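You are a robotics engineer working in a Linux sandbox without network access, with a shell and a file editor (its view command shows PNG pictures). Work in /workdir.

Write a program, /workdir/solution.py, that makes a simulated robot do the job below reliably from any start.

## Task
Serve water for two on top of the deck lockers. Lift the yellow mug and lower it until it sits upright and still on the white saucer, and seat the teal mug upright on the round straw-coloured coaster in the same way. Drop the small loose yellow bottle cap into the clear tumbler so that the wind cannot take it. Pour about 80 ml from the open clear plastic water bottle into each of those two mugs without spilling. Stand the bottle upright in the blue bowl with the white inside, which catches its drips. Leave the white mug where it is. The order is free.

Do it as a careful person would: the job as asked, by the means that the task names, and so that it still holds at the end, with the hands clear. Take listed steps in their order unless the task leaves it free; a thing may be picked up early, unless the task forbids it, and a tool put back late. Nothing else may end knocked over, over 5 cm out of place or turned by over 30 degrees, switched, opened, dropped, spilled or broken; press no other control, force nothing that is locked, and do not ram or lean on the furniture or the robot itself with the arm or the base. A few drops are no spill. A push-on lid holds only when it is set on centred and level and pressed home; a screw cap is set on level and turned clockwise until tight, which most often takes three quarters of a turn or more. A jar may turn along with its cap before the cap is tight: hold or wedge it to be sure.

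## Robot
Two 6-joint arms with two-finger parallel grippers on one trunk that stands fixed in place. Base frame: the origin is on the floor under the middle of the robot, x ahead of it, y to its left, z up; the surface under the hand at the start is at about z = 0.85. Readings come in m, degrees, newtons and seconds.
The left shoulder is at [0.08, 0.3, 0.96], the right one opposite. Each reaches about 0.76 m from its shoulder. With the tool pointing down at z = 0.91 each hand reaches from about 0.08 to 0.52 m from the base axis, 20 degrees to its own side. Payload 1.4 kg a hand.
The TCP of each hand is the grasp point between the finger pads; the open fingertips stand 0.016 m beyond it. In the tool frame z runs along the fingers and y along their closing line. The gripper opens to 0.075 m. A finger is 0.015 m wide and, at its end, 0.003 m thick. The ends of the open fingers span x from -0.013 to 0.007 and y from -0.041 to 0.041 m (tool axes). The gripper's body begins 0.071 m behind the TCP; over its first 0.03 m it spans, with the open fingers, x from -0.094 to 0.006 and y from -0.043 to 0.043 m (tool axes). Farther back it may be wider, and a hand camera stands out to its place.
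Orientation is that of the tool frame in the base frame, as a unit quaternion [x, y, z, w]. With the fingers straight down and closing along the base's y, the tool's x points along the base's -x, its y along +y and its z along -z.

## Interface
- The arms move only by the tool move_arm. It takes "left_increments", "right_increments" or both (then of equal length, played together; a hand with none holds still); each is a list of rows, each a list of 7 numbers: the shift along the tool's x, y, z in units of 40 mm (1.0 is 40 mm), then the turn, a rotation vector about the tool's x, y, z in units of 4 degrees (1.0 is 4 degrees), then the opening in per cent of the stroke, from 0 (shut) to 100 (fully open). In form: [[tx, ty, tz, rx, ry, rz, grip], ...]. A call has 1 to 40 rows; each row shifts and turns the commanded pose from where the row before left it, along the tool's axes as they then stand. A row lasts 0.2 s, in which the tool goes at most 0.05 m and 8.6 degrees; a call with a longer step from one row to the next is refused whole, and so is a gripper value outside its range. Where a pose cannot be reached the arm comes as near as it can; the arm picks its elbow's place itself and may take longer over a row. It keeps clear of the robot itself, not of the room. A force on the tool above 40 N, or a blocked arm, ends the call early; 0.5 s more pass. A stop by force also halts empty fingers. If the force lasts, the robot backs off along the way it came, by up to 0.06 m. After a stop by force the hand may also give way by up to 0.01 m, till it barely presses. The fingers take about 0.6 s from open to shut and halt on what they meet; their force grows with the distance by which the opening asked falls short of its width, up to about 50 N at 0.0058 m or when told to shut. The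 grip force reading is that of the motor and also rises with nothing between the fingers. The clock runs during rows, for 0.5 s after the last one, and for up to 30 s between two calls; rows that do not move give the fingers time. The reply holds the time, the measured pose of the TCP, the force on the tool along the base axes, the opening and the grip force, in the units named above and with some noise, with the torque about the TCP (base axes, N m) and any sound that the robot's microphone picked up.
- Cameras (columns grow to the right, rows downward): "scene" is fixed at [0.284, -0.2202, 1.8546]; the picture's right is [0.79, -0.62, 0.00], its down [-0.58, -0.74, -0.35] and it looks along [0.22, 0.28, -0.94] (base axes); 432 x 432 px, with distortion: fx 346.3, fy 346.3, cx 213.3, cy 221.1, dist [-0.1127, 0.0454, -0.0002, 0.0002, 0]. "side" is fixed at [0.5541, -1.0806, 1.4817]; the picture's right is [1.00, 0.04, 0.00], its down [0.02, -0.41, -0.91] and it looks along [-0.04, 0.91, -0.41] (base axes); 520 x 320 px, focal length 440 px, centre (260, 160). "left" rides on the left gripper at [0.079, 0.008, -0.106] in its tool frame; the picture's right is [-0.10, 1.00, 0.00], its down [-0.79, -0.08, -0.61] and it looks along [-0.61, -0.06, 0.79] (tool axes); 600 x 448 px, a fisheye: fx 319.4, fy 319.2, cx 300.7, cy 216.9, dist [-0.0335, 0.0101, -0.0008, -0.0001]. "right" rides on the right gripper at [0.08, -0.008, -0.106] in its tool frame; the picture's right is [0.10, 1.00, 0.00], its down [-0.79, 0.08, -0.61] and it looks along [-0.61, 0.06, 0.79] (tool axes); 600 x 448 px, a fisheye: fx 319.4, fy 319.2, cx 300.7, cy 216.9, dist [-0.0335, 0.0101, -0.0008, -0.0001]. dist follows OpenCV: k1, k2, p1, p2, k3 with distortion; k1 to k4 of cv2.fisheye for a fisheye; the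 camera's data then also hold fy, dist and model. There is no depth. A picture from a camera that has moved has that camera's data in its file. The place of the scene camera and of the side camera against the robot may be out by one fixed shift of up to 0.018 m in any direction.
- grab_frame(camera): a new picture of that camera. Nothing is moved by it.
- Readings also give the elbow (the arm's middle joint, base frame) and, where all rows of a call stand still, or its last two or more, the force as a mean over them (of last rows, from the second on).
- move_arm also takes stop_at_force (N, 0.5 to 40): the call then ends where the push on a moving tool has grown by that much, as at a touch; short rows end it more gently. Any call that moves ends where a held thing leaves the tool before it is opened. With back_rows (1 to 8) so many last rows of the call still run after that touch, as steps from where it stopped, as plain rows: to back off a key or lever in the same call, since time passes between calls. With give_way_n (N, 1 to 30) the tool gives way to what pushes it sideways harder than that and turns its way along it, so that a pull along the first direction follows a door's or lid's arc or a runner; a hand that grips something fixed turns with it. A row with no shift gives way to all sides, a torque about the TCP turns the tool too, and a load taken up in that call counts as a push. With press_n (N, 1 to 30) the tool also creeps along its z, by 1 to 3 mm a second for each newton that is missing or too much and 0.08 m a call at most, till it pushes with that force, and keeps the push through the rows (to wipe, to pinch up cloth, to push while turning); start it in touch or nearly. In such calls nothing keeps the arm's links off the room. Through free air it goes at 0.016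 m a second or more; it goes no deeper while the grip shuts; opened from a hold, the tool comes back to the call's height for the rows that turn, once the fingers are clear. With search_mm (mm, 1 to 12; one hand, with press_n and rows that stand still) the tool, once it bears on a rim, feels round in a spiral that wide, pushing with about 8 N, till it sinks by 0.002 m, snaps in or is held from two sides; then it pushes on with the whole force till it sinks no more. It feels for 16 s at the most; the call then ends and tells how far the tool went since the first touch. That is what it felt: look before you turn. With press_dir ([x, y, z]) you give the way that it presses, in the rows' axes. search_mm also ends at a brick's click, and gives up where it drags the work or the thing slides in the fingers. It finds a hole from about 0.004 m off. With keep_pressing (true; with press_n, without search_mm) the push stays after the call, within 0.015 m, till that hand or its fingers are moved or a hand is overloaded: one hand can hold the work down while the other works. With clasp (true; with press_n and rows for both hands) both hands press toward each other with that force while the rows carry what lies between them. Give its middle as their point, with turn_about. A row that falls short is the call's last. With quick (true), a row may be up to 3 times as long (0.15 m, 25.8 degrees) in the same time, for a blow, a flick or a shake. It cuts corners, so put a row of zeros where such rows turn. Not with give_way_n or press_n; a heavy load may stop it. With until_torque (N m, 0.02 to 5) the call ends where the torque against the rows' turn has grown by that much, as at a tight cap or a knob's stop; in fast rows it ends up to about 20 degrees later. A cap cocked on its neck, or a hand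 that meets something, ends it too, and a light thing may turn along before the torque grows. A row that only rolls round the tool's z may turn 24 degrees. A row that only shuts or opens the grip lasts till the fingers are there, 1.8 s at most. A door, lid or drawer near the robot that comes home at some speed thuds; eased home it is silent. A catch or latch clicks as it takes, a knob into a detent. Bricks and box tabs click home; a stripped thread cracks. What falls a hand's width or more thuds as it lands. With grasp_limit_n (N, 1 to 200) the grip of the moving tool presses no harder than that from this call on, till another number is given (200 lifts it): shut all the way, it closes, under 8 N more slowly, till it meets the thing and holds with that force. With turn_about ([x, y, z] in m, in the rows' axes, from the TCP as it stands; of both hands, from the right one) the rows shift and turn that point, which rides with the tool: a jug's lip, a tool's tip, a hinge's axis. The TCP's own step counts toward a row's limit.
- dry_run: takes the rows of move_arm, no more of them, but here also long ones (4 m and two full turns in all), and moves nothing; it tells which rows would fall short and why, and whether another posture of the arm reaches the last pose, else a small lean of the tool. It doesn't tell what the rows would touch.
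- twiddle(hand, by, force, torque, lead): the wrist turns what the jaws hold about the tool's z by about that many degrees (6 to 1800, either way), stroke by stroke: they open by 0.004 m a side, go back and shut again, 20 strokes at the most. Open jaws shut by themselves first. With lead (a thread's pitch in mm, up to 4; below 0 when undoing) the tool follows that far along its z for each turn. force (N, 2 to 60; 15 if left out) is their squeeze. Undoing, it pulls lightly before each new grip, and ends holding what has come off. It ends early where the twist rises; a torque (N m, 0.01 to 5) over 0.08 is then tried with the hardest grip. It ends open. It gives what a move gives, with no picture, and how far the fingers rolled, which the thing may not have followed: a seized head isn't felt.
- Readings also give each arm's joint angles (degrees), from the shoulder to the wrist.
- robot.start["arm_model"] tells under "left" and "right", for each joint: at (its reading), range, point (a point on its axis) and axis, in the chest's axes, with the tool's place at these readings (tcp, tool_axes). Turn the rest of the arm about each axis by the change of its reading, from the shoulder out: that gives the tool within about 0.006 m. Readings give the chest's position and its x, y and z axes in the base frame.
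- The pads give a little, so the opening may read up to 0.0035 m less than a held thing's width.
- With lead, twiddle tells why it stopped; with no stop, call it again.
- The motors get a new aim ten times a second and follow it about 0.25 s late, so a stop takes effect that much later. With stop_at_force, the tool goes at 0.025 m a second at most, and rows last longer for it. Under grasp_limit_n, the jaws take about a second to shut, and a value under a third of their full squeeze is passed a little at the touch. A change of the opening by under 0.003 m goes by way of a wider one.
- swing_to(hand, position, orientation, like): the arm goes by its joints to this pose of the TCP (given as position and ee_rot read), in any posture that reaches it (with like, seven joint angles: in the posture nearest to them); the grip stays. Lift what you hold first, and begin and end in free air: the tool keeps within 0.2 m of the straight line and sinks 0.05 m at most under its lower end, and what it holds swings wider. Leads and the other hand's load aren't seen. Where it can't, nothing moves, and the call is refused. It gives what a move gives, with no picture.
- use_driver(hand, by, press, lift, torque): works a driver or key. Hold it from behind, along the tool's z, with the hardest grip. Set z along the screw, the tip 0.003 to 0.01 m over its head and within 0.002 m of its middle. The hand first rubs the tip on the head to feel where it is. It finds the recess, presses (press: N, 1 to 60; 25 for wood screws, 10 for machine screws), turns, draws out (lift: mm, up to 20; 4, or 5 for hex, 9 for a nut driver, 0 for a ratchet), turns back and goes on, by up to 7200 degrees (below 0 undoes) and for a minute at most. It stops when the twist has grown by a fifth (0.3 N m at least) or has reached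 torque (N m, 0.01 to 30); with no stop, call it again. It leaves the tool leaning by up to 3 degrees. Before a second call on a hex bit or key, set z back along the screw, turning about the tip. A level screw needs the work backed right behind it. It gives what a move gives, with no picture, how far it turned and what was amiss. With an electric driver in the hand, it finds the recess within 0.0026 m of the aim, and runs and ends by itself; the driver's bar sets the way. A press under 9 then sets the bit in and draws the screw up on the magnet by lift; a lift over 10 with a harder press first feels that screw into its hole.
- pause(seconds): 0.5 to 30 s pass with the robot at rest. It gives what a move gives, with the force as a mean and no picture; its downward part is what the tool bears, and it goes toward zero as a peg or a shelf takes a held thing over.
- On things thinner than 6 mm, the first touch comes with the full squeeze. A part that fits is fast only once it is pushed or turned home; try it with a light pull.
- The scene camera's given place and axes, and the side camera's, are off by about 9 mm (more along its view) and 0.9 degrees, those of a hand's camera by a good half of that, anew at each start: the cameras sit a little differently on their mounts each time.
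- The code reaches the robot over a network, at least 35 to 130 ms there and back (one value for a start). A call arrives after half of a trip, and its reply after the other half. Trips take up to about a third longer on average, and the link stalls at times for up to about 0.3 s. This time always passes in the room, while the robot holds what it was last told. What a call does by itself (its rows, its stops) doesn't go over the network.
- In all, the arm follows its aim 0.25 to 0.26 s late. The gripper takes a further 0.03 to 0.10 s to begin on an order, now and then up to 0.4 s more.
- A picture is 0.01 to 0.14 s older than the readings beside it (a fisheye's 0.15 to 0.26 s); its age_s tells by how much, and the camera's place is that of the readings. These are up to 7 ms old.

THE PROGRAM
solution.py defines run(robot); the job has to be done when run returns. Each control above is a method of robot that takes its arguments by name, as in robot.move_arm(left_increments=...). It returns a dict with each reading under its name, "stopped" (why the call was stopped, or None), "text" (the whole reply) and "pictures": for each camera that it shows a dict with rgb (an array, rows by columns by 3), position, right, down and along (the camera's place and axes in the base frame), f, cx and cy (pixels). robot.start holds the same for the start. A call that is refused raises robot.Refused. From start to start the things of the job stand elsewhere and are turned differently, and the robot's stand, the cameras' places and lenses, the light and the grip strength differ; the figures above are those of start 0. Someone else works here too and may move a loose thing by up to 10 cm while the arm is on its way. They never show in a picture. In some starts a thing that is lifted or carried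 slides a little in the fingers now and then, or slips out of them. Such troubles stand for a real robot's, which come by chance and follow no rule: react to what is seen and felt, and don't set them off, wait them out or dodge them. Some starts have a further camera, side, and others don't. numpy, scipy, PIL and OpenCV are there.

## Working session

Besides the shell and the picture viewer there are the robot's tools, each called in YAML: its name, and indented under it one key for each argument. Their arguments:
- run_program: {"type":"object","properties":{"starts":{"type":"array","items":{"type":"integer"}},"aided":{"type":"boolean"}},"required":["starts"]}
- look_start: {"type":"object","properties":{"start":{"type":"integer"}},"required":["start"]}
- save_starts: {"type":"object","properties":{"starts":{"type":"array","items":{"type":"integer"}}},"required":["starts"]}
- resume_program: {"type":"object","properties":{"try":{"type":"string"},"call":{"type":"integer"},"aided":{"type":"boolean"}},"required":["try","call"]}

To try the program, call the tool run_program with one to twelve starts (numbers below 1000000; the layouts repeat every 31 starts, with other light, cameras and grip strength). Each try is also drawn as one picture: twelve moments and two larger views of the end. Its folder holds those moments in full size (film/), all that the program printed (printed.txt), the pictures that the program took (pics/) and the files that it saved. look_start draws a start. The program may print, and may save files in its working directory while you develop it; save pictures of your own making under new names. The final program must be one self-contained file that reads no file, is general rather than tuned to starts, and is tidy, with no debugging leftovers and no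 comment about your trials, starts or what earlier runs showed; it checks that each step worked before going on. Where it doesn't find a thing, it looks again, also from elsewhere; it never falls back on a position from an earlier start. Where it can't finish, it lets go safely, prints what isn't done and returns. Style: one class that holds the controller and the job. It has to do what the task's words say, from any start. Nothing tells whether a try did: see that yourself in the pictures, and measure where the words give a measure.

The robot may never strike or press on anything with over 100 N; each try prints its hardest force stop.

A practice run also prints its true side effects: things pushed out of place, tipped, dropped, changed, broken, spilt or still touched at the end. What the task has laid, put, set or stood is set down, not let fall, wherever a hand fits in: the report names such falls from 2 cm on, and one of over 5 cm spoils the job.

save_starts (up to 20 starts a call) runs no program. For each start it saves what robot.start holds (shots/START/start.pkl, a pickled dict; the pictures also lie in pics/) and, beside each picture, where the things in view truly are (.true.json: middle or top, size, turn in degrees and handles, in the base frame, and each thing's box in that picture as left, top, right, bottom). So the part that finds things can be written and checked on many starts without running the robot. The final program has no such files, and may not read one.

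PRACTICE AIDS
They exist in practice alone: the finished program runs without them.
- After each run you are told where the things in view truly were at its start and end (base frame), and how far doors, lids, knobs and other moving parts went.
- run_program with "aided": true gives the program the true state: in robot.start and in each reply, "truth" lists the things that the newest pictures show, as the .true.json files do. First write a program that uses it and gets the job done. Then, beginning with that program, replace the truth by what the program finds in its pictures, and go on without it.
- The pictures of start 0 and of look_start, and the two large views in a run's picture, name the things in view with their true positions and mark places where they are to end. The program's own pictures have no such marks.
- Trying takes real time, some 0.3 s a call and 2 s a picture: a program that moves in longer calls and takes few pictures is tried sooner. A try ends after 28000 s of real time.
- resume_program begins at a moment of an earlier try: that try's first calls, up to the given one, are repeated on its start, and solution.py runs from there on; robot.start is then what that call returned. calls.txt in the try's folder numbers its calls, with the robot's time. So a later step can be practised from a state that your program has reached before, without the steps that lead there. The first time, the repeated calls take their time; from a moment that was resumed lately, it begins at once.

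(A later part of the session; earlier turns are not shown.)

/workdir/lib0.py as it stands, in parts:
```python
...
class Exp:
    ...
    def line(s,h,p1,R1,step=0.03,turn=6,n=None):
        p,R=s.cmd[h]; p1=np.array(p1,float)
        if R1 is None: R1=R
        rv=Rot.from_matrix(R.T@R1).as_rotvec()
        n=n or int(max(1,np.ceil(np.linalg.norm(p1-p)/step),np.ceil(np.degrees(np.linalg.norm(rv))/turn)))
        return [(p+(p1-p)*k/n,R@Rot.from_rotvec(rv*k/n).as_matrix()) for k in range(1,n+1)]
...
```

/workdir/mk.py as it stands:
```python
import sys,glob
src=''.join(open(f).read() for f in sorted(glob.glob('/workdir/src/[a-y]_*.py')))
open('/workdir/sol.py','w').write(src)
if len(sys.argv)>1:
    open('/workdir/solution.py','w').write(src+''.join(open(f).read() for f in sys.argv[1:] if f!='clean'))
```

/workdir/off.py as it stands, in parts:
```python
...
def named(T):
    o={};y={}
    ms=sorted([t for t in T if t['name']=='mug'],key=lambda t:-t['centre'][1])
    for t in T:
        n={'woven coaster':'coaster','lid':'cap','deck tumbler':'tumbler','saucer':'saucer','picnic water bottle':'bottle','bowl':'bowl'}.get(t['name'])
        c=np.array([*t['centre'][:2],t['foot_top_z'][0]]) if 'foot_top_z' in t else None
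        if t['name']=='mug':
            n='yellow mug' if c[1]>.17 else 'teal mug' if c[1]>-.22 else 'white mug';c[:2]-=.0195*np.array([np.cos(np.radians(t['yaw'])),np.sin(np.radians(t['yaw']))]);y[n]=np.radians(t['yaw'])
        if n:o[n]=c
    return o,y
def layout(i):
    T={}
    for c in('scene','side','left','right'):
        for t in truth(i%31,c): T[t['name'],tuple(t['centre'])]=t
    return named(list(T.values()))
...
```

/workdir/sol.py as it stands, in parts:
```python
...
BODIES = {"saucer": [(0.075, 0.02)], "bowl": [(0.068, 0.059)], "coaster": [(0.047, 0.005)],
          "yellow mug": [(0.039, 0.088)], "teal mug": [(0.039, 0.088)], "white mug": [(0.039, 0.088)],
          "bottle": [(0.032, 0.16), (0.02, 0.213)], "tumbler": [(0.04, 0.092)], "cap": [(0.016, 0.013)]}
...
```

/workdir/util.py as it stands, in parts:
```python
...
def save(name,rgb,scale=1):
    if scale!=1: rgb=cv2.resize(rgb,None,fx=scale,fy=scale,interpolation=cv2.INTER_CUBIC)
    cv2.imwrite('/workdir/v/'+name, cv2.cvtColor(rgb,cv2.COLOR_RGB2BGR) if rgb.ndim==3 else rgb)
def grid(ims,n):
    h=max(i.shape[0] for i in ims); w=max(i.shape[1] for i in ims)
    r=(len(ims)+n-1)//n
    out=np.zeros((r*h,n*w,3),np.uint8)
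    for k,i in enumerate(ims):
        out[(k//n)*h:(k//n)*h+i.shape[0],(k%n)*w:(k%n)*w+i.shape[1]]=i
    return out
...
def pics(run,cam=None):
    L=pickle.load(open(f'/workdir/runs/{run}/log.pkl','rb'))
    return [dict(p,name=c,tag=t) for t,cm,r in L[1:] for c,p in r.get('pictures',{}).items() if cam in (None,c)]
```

```bash
cd /workdir; cat lib0.py; cat e5.py; ls runs; ls v | tail -30
```

```text
import numpy as np, cv2, pickle, time
from scipy.spatial.transform import Rotation as Rot
np.set_printoptions(precision=4,suppress=True,linewidth=160)
def ori(az,pitch,roll=0.):
    return Rot.from_euler('ZYZ',[az,90+pitch,roll],degrees=True).as_matrix()
def ik(hand,p,R):
    sg=1 if hand=='left' else -1
    w=np.asarray(p)-R@[0.044,0,0.1663]-[0.06,0.3*sg,0.96]
    a=np.arctan2(w[1],w[0]); r=np.hypot(w[0],w[1])-0.02
    L=Rot.from_euler('z',-a).as_matrix()@R
    z=L[:,2]
    yaw=np.arcsin(np.clip(z[1],-1,1)); pit=np.arctan2(-z[2],z[0])
    B=Rot.from_euler('YZY',[pit,yaw,np.pi/2]).as_matrix()
    M=B.T@L; roll=np.arctan2(M[1,0],M[0,0])
    u=r-0.074*np.cos(pit); v=w[2]+0.074*np.sin(pit); d=np.hypot(u,v)
    l1,l2=0.264,np.hypot(.245,.06)
    if d>l1+l2: return None
    e=np.arccos(np.clip((d*d-l1*l1-l2*l2)/(2*l1*l2),-1,1))
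    q2=np.arctan2(u,v)-np.arctan2(l2*np.sin(e),l1+l2*np.cos(e))
    q3=e+np.arctan2(.06,.245)
    q4=pit+np.pi/2-q2-q3
    return np.degrees([-sg*a,q2,0,q3,q4,np.pi/2+sg*yaw,-sg*roll])
class Exp:
    def __init__(s,robot):
        s.r=robot; s.last=robot.start; s.log=[]; s.cmd={}; s.grip={'left':100,'right':100}; s.truth={}
        for h in ('left','right'): s.cmd[h]=s.pose(h)
        s.note('start',robot.start)
    def pose(s,h):
        return np.array(s.last[h+'_position']),Rot.from_quat(s.last[h+'_ee_rot']).as_matrix()
    def note(s,tag,rep):
        if 'left_position' in rep: s.last=rep
        s.log.append((tag,dict(s.cmd),rep))
        return rep
    def dump(s,name='log.pkl'):
        pickle.dump(s.log,open(name,'wb'))
    def rows(s,h,path,grip):
        p,R=s.cmd[h]; out=[]
        for p1,R1 in path:
            out.append(list(R.T@(p1-p)/0.04)+list(np.degrees(Rot.from_matrix(R.T@R1).as_rotvec())/4)+[grip]); p,R=p1,R1
        return [[float(x) for x in r] for r in out]
    def line(s,h,p1,R1,step=0.03,turn=6,n=None):
        p,R=s.cmd[h]; p1=np.array(p1,float)
        if R1 is None: R1=R
        rv=Rot.from_matrix(R.T@R1).as_rotvec()
        n=n or int(max(1,np.ceil(np.linalg.norm(p1-p)/step),np.ceil(np.degrees(np.linalg.norm(rv))/turn)))
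        return [(p+(p1-p)*k/n,R@Rot.from_rotvec(rv*k/n).as_matrix()) for k in range(1,n+1)]
    def play(s,h,path,grip=None,tag='move',**kw):
        if grip is not None: s.grip[h]=grip
        for i in range(0,len(path),40):
            part=path[i:i+40]
            rows=s.rows(h,part,s.grip[h]); s.cmd[h]=part[-1]
            t=time.time()
            rep=s.note(tag,s.r.move_arm(**{h+'_increments':rows},**kw))
            p,R=s.pose(h)
            print(tag,h,'t',rep['t'],'real %.1f'%(time.time()-t),'err',(p-s.cmd[h][0])*1000,np.degrees(Rot.from_matrix(R@s.cmd[h][1].T).as_rotvec()).round(1),'F',rep[h+'_wrist_force'],'T',rep[h+'_ft_torque'],'w',rep[h+'_width'],rep[h+'_gripper_force'],rep['stopped'],list(rep.get('pictures',{})))
            if rep['stopped']: print(rep['text']); break
        return rep
    def go(s,h,p,R=None,grip=None,step=0.03,turn=6,n=None,tag='move',**kw):
        return s.play(h,s.line(h,p,R,step,turn,n),grip,tag,**kw)
    def snap(s,cam,tag='snap'):
        t=time.time(); rep=s.note(tag,s.r.grab_frame(camera=cam))
        for t_ in rep.get('truth',[]): s.truth[t_['name']+str(len([1]))]=t_
        print(tag,cam,'real %.1f'%(time.time()-t))
        return rep
LO=np.array([-148,-88,0,2,-87,3,-117.]);HI=np.array([148,118,0,174,87,177,117.])
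def ok(q): return q is not None and np.all(q>=LO) and np.all(q<=HI)
def fk(hand,q):
    sg=1 if hand=='left' else -1
    a,q2,_,q3,q4,yaw,roll=np.radians(q); a=-sg*a; yaw=sg*(yaw-np.pi/2); roll=-sg*roll
    Y=lambda t:Rot.from_euler('y',t).as_matrix()
    A=Rot.from_euler('z',a).as_matrix(); pit=q2+q3+q4-np.pi/2
    w=np.array([.02,0,0])+Y(q2)@[0,0,.264]+Y(q2+q3)@[-.06,0,.245]+Y(pit)@[.074,0,0]
    R=A@Y(pit)@Rot.from_euler('ZYZ',[yaw,np.pi/2,roll]).as_matrix()
    return np.array([.06,.3*sg,.96])+A@w+R@[.044,0,.1663],R
def jgo(s,h,p,R,grip=None,tag='jmove',step=0.04,turn=7):
    q0=ik(h,*s.cmd[h]); q1=ik(h,np.array(p,float),R)
    assert ok(q1),(h,p,q1)
    n=1
    while True:
        path=[fk(h,q0+(q1-q0)*k/n) for k in range(1,n+1)]
        r=np.array(s.rows(h,path,0))
        if np.linalg.norm(r[:,:3],axis=1).max()*.04<step and np.linalg.norm(r[:,3:6],axis=1).max()*4<turn: break
        n+=1
    return s.play(h,path,grip,tag)
Exp.jgo=jgo
_play=Exp.play
def play(s,h,path,*a,**k):
    for p,R in path: assert ok(ik(h,p,R)),('unreachable',h,p,ik(h,p,R))
    return _play(s,h,path,*a,**k)
Exp.play=play
def polar(h,az,r,z):
    sg=1 if h=='left' else -1
    return np.array([.06+r*np.cos(np.radians(az)),.3*sg+r*np.sin(np.radians(az)),z])
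KP=np.array([80,80,1,80,10,10,10.])
def jac(h,q,at=(0,0,0)):
    p,R=fk(h,q);p=p+R@at;J=np.zeros((3,7))
    for i in (0,1,3,4,5,6):
        d=np.array(q,float);d[i]+=.01;p1,R1=fk(h,d)
        J[:,i]=(p1+R1@at-p)/np.radians(.01)
    return J
def ff(h,p,R,W,at=(0.025,0,0)):
    q=ik(h,p,R)
    return fk(h,q+np.degrees(jac(h,q,np.array(at))[2]*W/KP))
def still(e,h,n=2): e.play(h,[e.cmd[h]]*n,tag='still')
def view(e,h,az,r,z,pitch,roll,yaw=0,tag='view'):
    while not ok(ik(h,polar(h,az,r,z),ori(az+yaw,pitch,roll))): pitch-=2
    e.jgo(h,polar(h,az,r,z),ori(az+yaw,pitch,roll),step=.048,turn=8.3); still(e,h,1); e.snap(h,tag)
def run(robot):
    e=Exp(robot)
    try:
        for h,sg in (('left',1),('right',-1)):
            e.go(h,[0.28,0.3*sg,0.97],ori(0,90))
            view(e,h,20*sg,0.38,1.12,-3,0,-20*sg,tag='sky')
            view(e,h,55*sg,0.3,1.1,60,0,tag='park')
        for c in ('scene','side'): e.snap(c,'park')
        for h,sg in (('left',1),('right',-1)):
            view(e,h,-10*sg,0.3,1.12,68,0)
            view(e,h,0*sg,0.45,1.16,52,-90*sg)
            view(e,h,-25*sg,0.48,1.15,50,-80*sg,-10*sg)
            e.snap('scene')
            view(e,h,-30*sg,0.4,1.13,55,0)
            view(e,h,55*sg,0.3,1.1,60,0,tag='park')
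        if abs(robot.start['right_position'][0]-.397)<.002 and abs(robot.start['left_position'][0]-.3045)<.002:
            e.jgo('left',[.40,.16,1.17],ori(-75,-5))
            for az,pitch,roll in ((10,0,0),(10,0,90),(10,0,-90),(80,0,0)):
                e.jgo('right',[.53,-.12,1.25] if az<50 else [.44,-.03,1.25],ori(az,pitch,roll)); still(e,'right'); e.snap('left','hand')
                e.go('right',e.cmd['right'][0],grip=5,n=5); e.snap('left','hand'); e.go('right',e.cmd['right'][0],grip=100,n=5)
    finally:
        e.dump()
003_start0
004_start0
005_start0
006_start0
007_start0
007_start1
007_start12
007_start17
007_start21
007_start24
007_start27
007_start3
007_start30
007_start5
007_start8
007_start9
a.png
b.png
cams0.pkl
d0.png
g0.png
g1.png
g2.png
s0.png
```

View /workdir/start0/pics/000_scene.png

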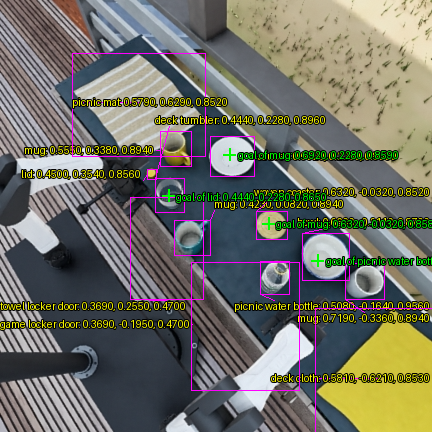

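View /workdir/start0/pics/000_side.png

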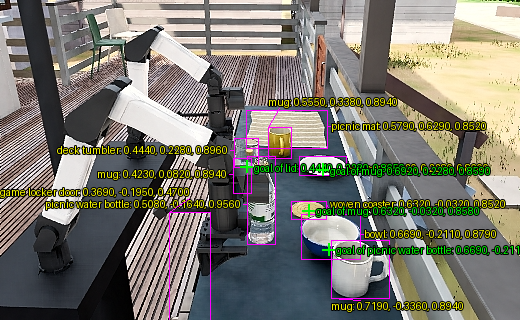

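```bash
cd /workdir; cat t5.py; echo ----; cat t6.py; echo ----; cat t7.py; echo ---; cat e4.py; ls runs/006_start0 runs/007_start0; cat runs/006_start0/printed.txt | head -60
```

```text
from util import *
from scipy.spatial.transform import Rotation as Rot
ims=[]
for s in (21,17):
  L=pickle.load(open(f'runs/007_start{s}/log.pkl','rb'));k=0
  for t,cm,r in L[1:]:
    if 'left_position' in r: last=r
    if t=='hand':
        c=r['pictures']['left'];p=np.array(last['right_position']);R=Rot.from_quat(last['right_ee_rot']).as_matrix()
        print(k,R.T@(c['position']-p))
        if k in(1,3):
            a=np.arange(-.26,.05,.00033);b=np.arange(-.12,.11,.00033);A,B=np.meshgrid(a,b)
            P=np.stack([B,0*A+.003,A],-1) if k==1 else np.stack([0*A,B,A],-1)
            uv=project(c,p+P@R.T).astype(np.float32);im=cv2.remap(c['rgb'],uv[...,0],uv[...,1],cv2.INTER_CUBIC)
            im=(255*(im/255.)**.5).astype(np.uint8)
            for x in np.arange(-.26,.05,.02): cv2.line(im,(int((x+.26)/.00033),0),(int((x+.26)/.00033),2000),(255,0,0) if abs(x)<1e-6 else (0,255,0),1)
            for x in np.arange(-.12,.11,.02): cv2.line(im,(0,int((x+.12)/.00033)),(2000,int((x+.12)/.00033)),(255,0,0) if abs(x)<1e-6 else (0,255,0),1)
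            ims.append(im)
        k+=1
save('a.png',grid(ims,2))
----
from off import *
D=[];ims=[]
for s in S12:
    w,g=replay(f'007_start{s}');W,Y=layout(s);V=[]
    for t,v in g:
        if t=='sky':
            assert w.calibrate_mount(v)
            h=v['camera'];w.place_camera(v);p,R=w.true_frame(h,v['joints'][h]);im=cv2.resize((255*(v['rgb']/255)**.6).astype(np.uint8),None,fx=4,fy=4)
            U=w.project(v,p+w.both_fingers([[.006,0,.016],[.006,.003,.016],[-.004,0,.016],[-.009,0,.016]],v['widths'][h])@R.T)
            for q in U: cv2.circle(im,tuple(np.round(q*4+1.5).astype(int)),2,(255,0,0),-1)
            for k in(0,4): c=(U[k]*4).astype(int);ims.append(im[c[1]-40:c[1]+120,c[0]-80:c[0]+80])
        elif t=='view' or (t=='snap' and 0): V.append(v)
    if s==24: del W['tumbler']
    D.append((w,V,W,Y,w.state.copy(),w.covariance.copy()))
save('a.png',grid(ims[:24],8))
for it in range(4):
    res={}
    for w,V,W,Y,x0,P0 in D:
        w.state=x0.copy();w.covariance=P0.copy();w.handle=Y
        for v in V:
            for n in W: w.put(n,W[n],.0003)
            w.place_camera(v);w.absorb(v)
            for n in w.known:
                f=W[n];m=w.free_mask(v,n,f)
                for k,(P,T,N,sh,c,sg) in enumerate(w.outline(n,v['eye']-f)):
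                    p,G,mi=w.find_edges(v,f+P[sh],T[sh],N[sh],sg*w.channel(v,c),3,m)
                    g=np.linalg.norm(G,axis=1);rad=w.unit((p-f)*[1,1,0])
                    res.setdefault((n,k),[]).append(np.c_[(G*rad).sum(1)/g,G[:,2]/g,mi/g*1000])
    for (n,k),x in res.items():
        x=np.concatenate(x);d=np.zeros(2)
        for _ in range(10):
            wt=1/(1+((x[:,2]-x[:,:2]@d)/1.)**2);d=np.linalg.solve(x[:,:2].T@(x[:,:2]*wt[:,None])+np.eye(2)*5,x[:,:2].T@(wt*x[:,2]))
        o=list(sol.OUTLINES[n][k]);o[1]=round(float(o[1]+d[0]/1000),4)
        if o[0]!='side':o[2]=round(float(o[2]+d[1]/1000),4)
        sol.OUTLINES[n][k]=tuple(o)
        if it==3: print(n,o,len(x),d,'%.2f'%(1.48*np.median(np.abs(x[:,2]-x[:,:2]@d))))
----
from off import *
D=[]
for s in S12:
    w,g=replay(f'007_start{s}')
    for t,v in g:
        if t=='sky': D.append((w,v,w.mount[v['camera']][0].copy()))
E=sol.FINGER_EDGES
for it in range(12):
    M=[];A=[];b=[];oks=[]
    for w,v,nom in D:
        h=v['camera'];w.mount[h][0]=nom.copy();w.place_camera(v)
        import types
        keep={}
        orig=w.robust_step
        def rs(*a):
            r=orig(*a);keep['m']=w.mount[h][0]+r[0];return r
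        w.robust_step=rs
        oks.append(w.calibrate_mount(v));del w.robust_step
        w.mount[h][0]=keep['m'];w.place_camera(v);M.append(keep['m']-nom)
        p,R=w.true_frame(h,v['joints'][h])
        T=np.gradient(E,axis=1).reshape(-1,3);O=np.repeat([[0,-1,0],[0,1,0]],E.shape[1],0)
        P=p+w.both_fingers(E.reshape(-1,3),v['widths'][h])@R.T;T=w.both_fingers(T,0)@R.T;O=w.both_fingers(O,0)@R.T
        r=np.full(len(P),np.nan)
        for i in range(len(P)):
            _,G,m=w.find_edges(v,P[i:i+1],T[i:i+1],O[i:i+1],-w.channel(v,'red'),4)
            if len(m):
                inner=(i//E.shape[1])%2==0
                r[i]=m[0]/(G[0]@(R[:,0] if inner else O[i])) if not inner else m[0]/(G[0]@O[i])
        b.append(r.reshape(2,2,-1))
    b=np.array(b);med=np.nanmedian(b,(0,1));M=np.array(M)
    E[0,:,1]-=med[0];E[1,:,1]+=med[1]
    m=M.mean(0);E[...,0]-=m[0]*.7;E[...,2]-=m[2]*.7
    print(it,sum(oks),M[0::2].mean(0)*1000,M[1::2].mean(0)*1000,M.std(0)*1000,(med*1000).ravel())
print(np.round(E,4).tolist());print((np.nanstd(b,(0,1))*1000));print(M*1000)
ims=[]
for w,v,nom in D[:12]:
    h=v['camera'];p,R=w.true_frame(h,v['joints'][h]);im=cv2.resize((255*(v['rgb']/255)**.6).astype(np.uint8),None,fx=2,fy=2)
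    for q in w.project(v,p+w.both_fingers(E.reshape(-1,3),v['widths'][h])@R.T): cv2.circle(im,tuple(np.round(q*2+.5).astype(int)),2,(255,0,0),-1)
    ims.append(im[320:620,280:920])
save('a.png',grid(ims,3))
---
def bt(rep):
    return [(t['centre'],t['tilt'],t['yaw'],t['foot_top_z']) for t in rep.get('truth',[]) if 'bottle' in t['name'] or (t['name']=='mug' and abs(t['centre'][1]-.08)<.05)]
def run(robot):
    e=Exp(robot)
    h='right'
    def dq(): return (np.array(e.last[h+'_joint angles'])-ik(h,*e.cmd[h]))[[0,1,3,4,5,6]].round(2)
    def weigh(tag,n=2,amp=np.array([0,1.,0,1.,2,0,0])):
        q=ik(h,*e.cmd[h])
        for k in range(n):
            for s in (1,-1):
                e.play(h,[fk(h,q+s*amp*a) for a in (.5,1,1,1,.75,.5,.25,0,0,0)],tag=tag+str(s))
                print('   W',tag,s,dq(),e.last[h+'_position'],e.last.get(h+'_mean force'))
    try:
        b=np.array([0.508,-0.164,0.955]); az=np.degrees(np.arctan2(b[1]+.3,b[0]-.06)); d=ori(az,0)[:,2]; ph=4
        e.jgo('left',*fk('left',[-8,23,0,80,85,52,73]))
        e.go(h,b-d*0.05,ori(az,ph)); e.snap(h)
        e.go(h,b+d*0.004,step=0.01); e.snap(h)
        e.go(h,e.cmd[h][0],grip=0,n=6,grasp_limit_n=40); print(bt(e.snap(h)))
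        p0,R0=e.cmd[h]; W=4.0
        e.play(h,[ff(h,p0,R0,W*a) for a in (.2,.4,.6,.8,1)]+[ff(h,p0+[0,0,z],R0,W) for z in (.01,.02,.03,.04,.05)]); print(bt(e.snap(h)),e.pose(h)[0]-p0)
        weigh('up0',3)
        weigh('up0j4',2,np.array([0,0,0,0,2,0,0]))
        lipz=0.108
        m=np.array([.423,.082,.938]); az2=33.
        f=ori(az2,0)[:,2]; l=ori(az2,0)[:,1]
        def pose(th):
            up=np.interp(th,[0,50,75],[.17,.11,.06]); back=np.interp(th,[0,70],[.10,.008])
            T=Rot.from_rotvec(-f*np.radians(th)).as_matrix()
            lip=T@(np.array([0,0,lipz])+0.011*l-0.004*f)
            return ff(h,m+[0,0,up]-l*back-lip, T@ori(az2,ph),W)
        p,R=pose(0); e.go(h,p,R,step=0.015)
        e.play(h,[pose(t) for t in np.arange(4,69,4)])
        for c in ('left','side'): r=e.snap(c,'t68')
        print(bt(r))
        weigh('tilt0',2,np.array([0,.8,0,.8,1.5,0,0]))
        e.play(h,[pose(t) for t in (70,72,74,75)])
        q=ik(h,*e.cmd[h]); a=np.array([0,.8,0,.8,1.5,0,0])
        e.play(h,[fk(h,q+a*k) for k in (.5,1,1,.66,.33,0,0,0)])
        print(bt(e.snap('left','t75')))
        sg=np.sign(q[6]); q4=e.last[h+'_joint angles'][4]
        for k in range(1,16):
            q[6]+=sg*1.0
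            e.play(h,[fk(h,q)]*5,tag='pour')
            r=e.snap('left','pour'); print('   P',k,dq(),e.last[h+'_position'],e.last.get(h+'_mean force'),bt(r))
            if q4-e.last[h+'_joint angles'][4]>0.85: break
        e.play(h,[pose(t) for t in (76,72,68)])
        weigh('tilt1',2,np.array([0,.8,0,.8,1.5,0,0]))
        e.play(h,[pose(t) for t in np.arange(63,-1,-7)])
        e.go(h,*ff(h,p0+[0,0,.05],R0,W),step=0.02)
        weigh('up1',2)
        e.play(h,[ff(h,p0+[0,0,z],R0,3.2) for z in (.04,.03,.02,.01,0)]+[ff(h,p0,R0,3.2*a) for a in (.75,.5,.25,0)])
        e.go(h,p0,R0,grip=100,n=5)
        e.go(h,b-d*0.06,step=.02); print(bt(e.snap(h,'level')))
        e.go(h,b-d*0.12+[0,0,.03],ori(az,25)); e.snap(h,'level'); e.snap('left','end')
    finally:
        e.dump()
runs/006_start0:
calls.txt
film
film.png
log.pkl
pics
printed.txt
solution.py

runs/007_start0:
calls.txt
film
film.png
log.pkl
pics
printed.txt
solution.py
jmove left t 64.7 real 4.0 err [-3.4773 -0.6759  0.3445] [ 0.2 -0.1 -0.3] F [3.2, 1.5, 1.1] T [0.01, 0.02, -0.08] w 0.0749 0.2 None []
move right t 65.7 real 1.3 err [ 0.044   0.5241 -0.8   ] [0.2 0.  0.1] F [-1.7, 0.2, 1.0] T [0.04, 0.07, -0.02] w 0.0749 0.0 None []
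snap right real 1.9
move right t 67.5 real 2.3 err [-2.3275 -0.3619 -1.3   ] [ 0.1 -0.2  0. ] F [-4.3, -0.2, 1.3] T [0.07, -0.08, -0.04] w 0.0749 0.0 None []
snap right real 1.5
move right t 69.7 real 3.2 err [-1.3275 -1.0619 -1.4   ] [-0.1 -0.2 -0. ] F [-2.1, -0.4, 1.0] T [0.03, -0.07, 0.06] w 0.0594 37.6 None []
snap right real 1.6
[([0.423, 0.082, 0.894], 0, 3.0, [0.85, 0.938]), ([0.508, -0.164, 0.957], 0, -53.0, [0.85, 1.063])]
move right t 72.4 real 4.4 err [ -9.0515  -3.1728 -54.335 ] [-2.7  8.7 -0.1] F [0.6, -0.6, -8.9] T [0.02, -0.14, 0.03] w 0.0594 37.5 None []
snap right real 1.9
[([0.423, 0.082, 0.894], 0, 3.0, [0.85, 0.938]), ([0.507, -0.164, 0.993], 2, -53.0, [0.886, 1.101])] [-0.0024 -0.0012  0.038 ]
up01 right t 75.0 real 4.5 err [-10.3515  -4.2728 -60.035 ] [-3.   9.9 -0.1] F [-0.1, 0.2, -6.2] T [-0.03, 0.13, 0.01] w 0.0594 37.8 None []
   W up0 1 [-0.09  2.34  2.34  5.64 -0.   -0.1 ] [0.5081, -0.1651, 0.9873] [-0.27, -0.18, -6.43]
up0-1 right t 77.5 real 4.6 err [ -6.2515  -2.4728 -40.235 ] [-2.3  6.8 -0.1] F [0.5, -1.2, -3.0] T [0.01, -0.05, 0.04] w 0.0594 37.9 None []
   W up0 -1 [-0.09  1.34  1.44  4.44 -0.   -0.2 ] [0.5122, -0.1633, 1.0071] [0.81, -0.38, -2.32]
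up01 right t 80.1 real 4.8 err [-10.0515  -3.7728 -57.835 ] [-3.1  9.6 -0. ] F [0.2, -1.3, -5.4] T [-0.02, 0.1, -0.02] w 0.0594 38.4 None []
   W up0 1 [-0.09  2.24  2.24  5.54 -0.   -0.2 ] [0.5084, -0.1646, 0.9895] [0.19, -0.14, -6.84]
up0-1 right t 82.7 real 4.9 err [ -6.3515  -2.2728 -41.135 ] [-2.5  7.2  0. ] F [-2.3, -1.5, -2.9] T [0.04, -0.03, 0.02] w 0.0594 37.6 None []
   W up0 -1 [ 0.01  1.34  1.34  4.84 -0.   -0.2 ] [0.5121, -0.1631, 1.0062] [-0.22, -0.55, -1.82]
up01 right t 85.2 real 5.3 err [ -9.7515  -3.4728 -56.235 ] [-3.   9.5 -0.1] F [-1.2, -0.7, -5.1] T [-0.07, 0.06, 0.0] w 0.0594 37.2 None []
   W up0 1 [-0.09  2.04  2.14  5.74 -0.   -0.1 ] [0.5087, -0.1643, 0.9911] [-1.26, -0.39, -5.04]
up0-1 right t 87.8 real 5.7 err [ -6.5515  -2.3728 -40.835 ] [-2.4  7.   0.1] F [0.4, -0.7, -1.9] T [-0.02, -0.05, -0.01] w 0.0594 38.4 None []
   W up0 -1 [-0.09  1.34  1.44  4.54 -0.1  -0.2 ] [0.5119, -0.1632, 1.0065] [0.14, 0.11, -2.42]
up0j41 right t 90.3 real 5.3 err [ -7.8515  -2.9728 -46.235 ] [-2.7  8.1 -0. ] F [-1.3, 0.2, -3.1] T [-0.07, 0.1, 0.0] w 0.0594 37.7 None []
   W up0j4 1 [-0.09  1.44  1.54  5.54 -0.   -0.2 ] [0.5106, -0.1638, 1.0011] [-0.79, -0.25, -2.4]
up0j4-1 right t 92.9 real 4.3 err [ -6.6515  -2.1728 -41.035 ] [-2.2  6.8  0. ] F [-0.6, -0.1, -2.6] T [0.02, -0.03, 0.01] w 0.0594 37.5 None []
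   W up0j4 -1 [ 0.01  1.44  1.64  4.04 -0.   -0.2 ] [0.5118, -0.163, 1.0063] [0.2, -0.31, -2.7]
up0j41 right t 95.5 real 4.8 err [ -8.0515  -2.7728 -47.435 ] [-2.8  8.2  0. ] F [-1.0, -0.7, -2.6] T [0.0, 0.1, 0.0] w 0.0594 37.4 None []
   W up0j4 1 [ 0.01  1.54  1.64  5.44 -0.   -0.2 ] [0.5104, -0.1636, 0.9999] [-0.18, -0.66, -2.33]
up0j4-1 right t 98.0 real 4.4 err [ -6.6515  -2.9728 -43.235 ] [-2.3  7.3  0. ] F [0.2, 0.2, -3.6] T [0.02, -0.05, -0.04] w 0.0594 38.0 None []
   W up0j4 -1 [-0.09  1.54  1.64  4.44 -0.   -0.1 ] [0.5118, -0.1638, 1.0041] [-0.06, 0.11, -3.89]
move right t 100.8 real 6.8 err [ -8.61    -7.4615 -48.591 ] [-4.6  6.9 -0. ] F [-3.8, -3.8, -3.5] T [0.03, -0.03, 0.05] w 0.0594 38.1 None []
move right t 104.8 real 9.6 err [ -3.0757  -2.3795 -41.1851] [-3.4  7.   0.1] F [0.2, 0.3, -1.3] T [0.07, 0.2, 0.02] w 0.0596 38.3 None []
t68 left real 3.5
t68 side real 1.8
[([0.423, 0.082, 0.894], 0, 3.0, [0.85, 0.938]), ([0.487, -0.016, 0.983], 68, -14.0, [0.904, 1.061])]
tilt01 right t 107.5 real 24.4 err [ -4.6757  -4.1795 -54.2851] [-4.8  7.9  0.1] F [0.3, -0.8, -5.8] T [0.13, 0.13, 0.02] w 0.0596 37.6 None []
   W tilt0 1 [-0.11  2.3   1.91  5.18 -0.27  1.76] [0.487, -0.0146, 0.9678] [-0.71, -1.2, -6.37]
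tilt0-1 right t 110.0 real 20.6 err [ -3.2757  -2.4795 -44.7851] [-3.8  6.8  0.1] F [0.0, 1.3, -4.9] T [0.16, 0.03, -0.01] w 0.0596 38.1 None []
   W tilt0 -1 [-0.11  1.7   1.41  4.78 -0.27  1.76] [0.4884, -0.0129, 0.9773] [0.56, 0.48, -4.64]
tilt01 right t 112.6 real 19.6 err [ -4.6757  -3.7795 -50.8851] [-4.6  7.4  0.2] F [-0.5, -1.7, -4.6] T [0.05, 0.14, -0.01] w 0.0596 37.9 None []
   W tilt0 1 [-0.11  1.9   1.91  5.18 -0.27  1.66] [0.487, -0.0142, 0.9712] [-1.54, -1.64, -3.92]
tilt0-1 right t 115.1 real 20.7 err [ -2.8757  -2.3795 -43.5851] [-3.5  6.4  0.2] F [0.8, 1.6, -4.4] T [0.11, 0.03, 0.01] w 0.0596 37.9 None []
   W tilt0 -1 [-0.11  1.9   1.41  4.18 -0.27  1.66] [0.4888, -0.0128, 0.9785] [1.95, 1.16, -3.9]
move right t 116.5 real 11.9 err [ -2.7301  -1.7362 -39.784 ] [-3.2  6.7  0.2] F [0.6, -0.6, -1.6] T [0.14, 0.16, -0.02] w 0.0596 38.0 None []
move right t 118.7 real 19.6 err [ -4.0301  -3.6362 -53.784 ] [-4.8  7.9  0.2] F [-0.6, -0.4, -5.8] T [0.03, 0.14, -0.04] w 0.0596 38.1 None []
t75 left real 2.9
[([0.423, 0.082, 0.894], 0, 3.0, [0.85, 0.938]), ([0.485, -0.018, 0.969], 75, -1.0, [0.902, 1.036])]
pour right t 120.2 real 9.8 err [ -3.7542  -2.9265 -52.0223] [-4.2  7.6  0.3] F [-0.5, -0.2, -3.9] T [0.1, 0.17, -0.05] w 0.0596 37.9 None []
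pour left real 2.3
   P 1 [-0.1   2.18  1.85  4.88 -0.11  2.11] [0.4875, -0.0141, 0.9693] [0.02, -0.04, -4.94] [([0.423, 0.082, 0.894], 0, 3.0, [0.85, 0.938]), ([0.486, -0.017, 0.972], 76, -1.0, [0.906, 1.038])]
pour right t 121.9 real 11.5 err [ -4.0717  -3.1279 -51.4639] [-4.2  7.6  0.1] F [0.3, -0.1, -6.2] T [0.13, 0.1, 0.02] w 0.0596 37.6 None []
pour left real 2.5
   P 2 [-0.    2.18  1.85  4.88 -0.11  2.11] [0.4872, -0.0145, 0.9706] [-0.28, -0.17, -5.77] [([0.423, 0.082, 0.894], 0, 3.0, [0.85, 0.938]), ([0.486, -0.018, 0.973], 77, 1.0, [0.908, 1.037])]
pour right t 123.5 real 16.4 err [ -3.4826  -3.0407 -51.5086] [-4.1  7.6  0.2] F [-0.5, 0.0, -4.5] T [0.13, 0.1, -0.03] w 0.0596 38.1 None []
pour left real 3.1
   P 3 [-0.    2.18  1.85  4.88 -0.11  2.21] [0.4878, -0.0146, 0.9713] [-0.18, -0.41, -5.41] [([0.423, 0.082, 0.894], 0, 3.0, [0.85, 0.938]), ([0.486, -0.018, 0.974], 78, 3.0, [0.911, 1.036])]
pour right t 125.1 real 22.8 err [ -3.5868  -2.9647 -51.2561] [-4.1  7.4  0.1] F [-0.1, -1.6, -4.3] T [0.11, 0.14, 0.0] w 0.0596 38.1 None []
pour left real 3.8
   P 4 [-0.1   2.18  1.75  4.88 -0.21  2.11] [0.4877, -0.0147, 0.9723] [-1.18, -1.18, -3.88] [([0.423, 0.082, 0.894], 0, 3.0, [0.85, 0.938]), ([0.486, -0.018, 0.975], 79, 5.0, [0.914, 1.036])]
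```

```bash
cd /workdir; cat > t8.py <<'E'
from off import *
col={'saucer':(255,255,255),'bowl':(80,80,255),'coaster':(220,190,120),'yellow mug':(255,220,0),'teal mug':(0,200,200),'white mug':(200,200,200),'bottle':(0,255,0),'tumbler':(160,160,255),'cap':(255,120,0)}
ims=[]
for i in range(31):
    W,Y=layout(i);im=np.zeros((230,440,3),np.uint8)
    P=lambda p:(int((0.5-p[1])*400),int((0.88-p[0])*400))
    for n,f in W.items():
        cv2.circle(im,P(f),int(BODIES[n][0][0]*400),col[n],1,cv2.LINE_AA)
        if n in Y: cv2.line(im,P(f+.039*np.array([np.cos(Y[n]),np.sin(Y[n]),0])),P(f+.078*np.array([np.cos(Y[n]),np.sin(Y[n]),0])),col[n],3)
    for s in(1,-1):
        for r in (.55,.7): cv2.circle(im,P((.06,.3*s)),int(r*400),(70,70,70),1,cv2.LINE_AA)
    cv2.putText(im,str(i),(3,15),0,.5,(255,255,255));cv2.rectangle(im,(0,0),(439,229),(120,0,0))
    ims.append(im)
save('a.png',grid(ims,4))
P=pics('006_start0','left')
save('b.png',grid([p['rgb'] for p in P[::3]][:6],3))
E
python mk.py; python t8.py
```

```text
Traceback (most recent call last):
  File "/workdir/t8.py", line 15, in <module>
    P=pics('006_start0','left')
      ^^^^
NameError: name 'pics' is not defined
```

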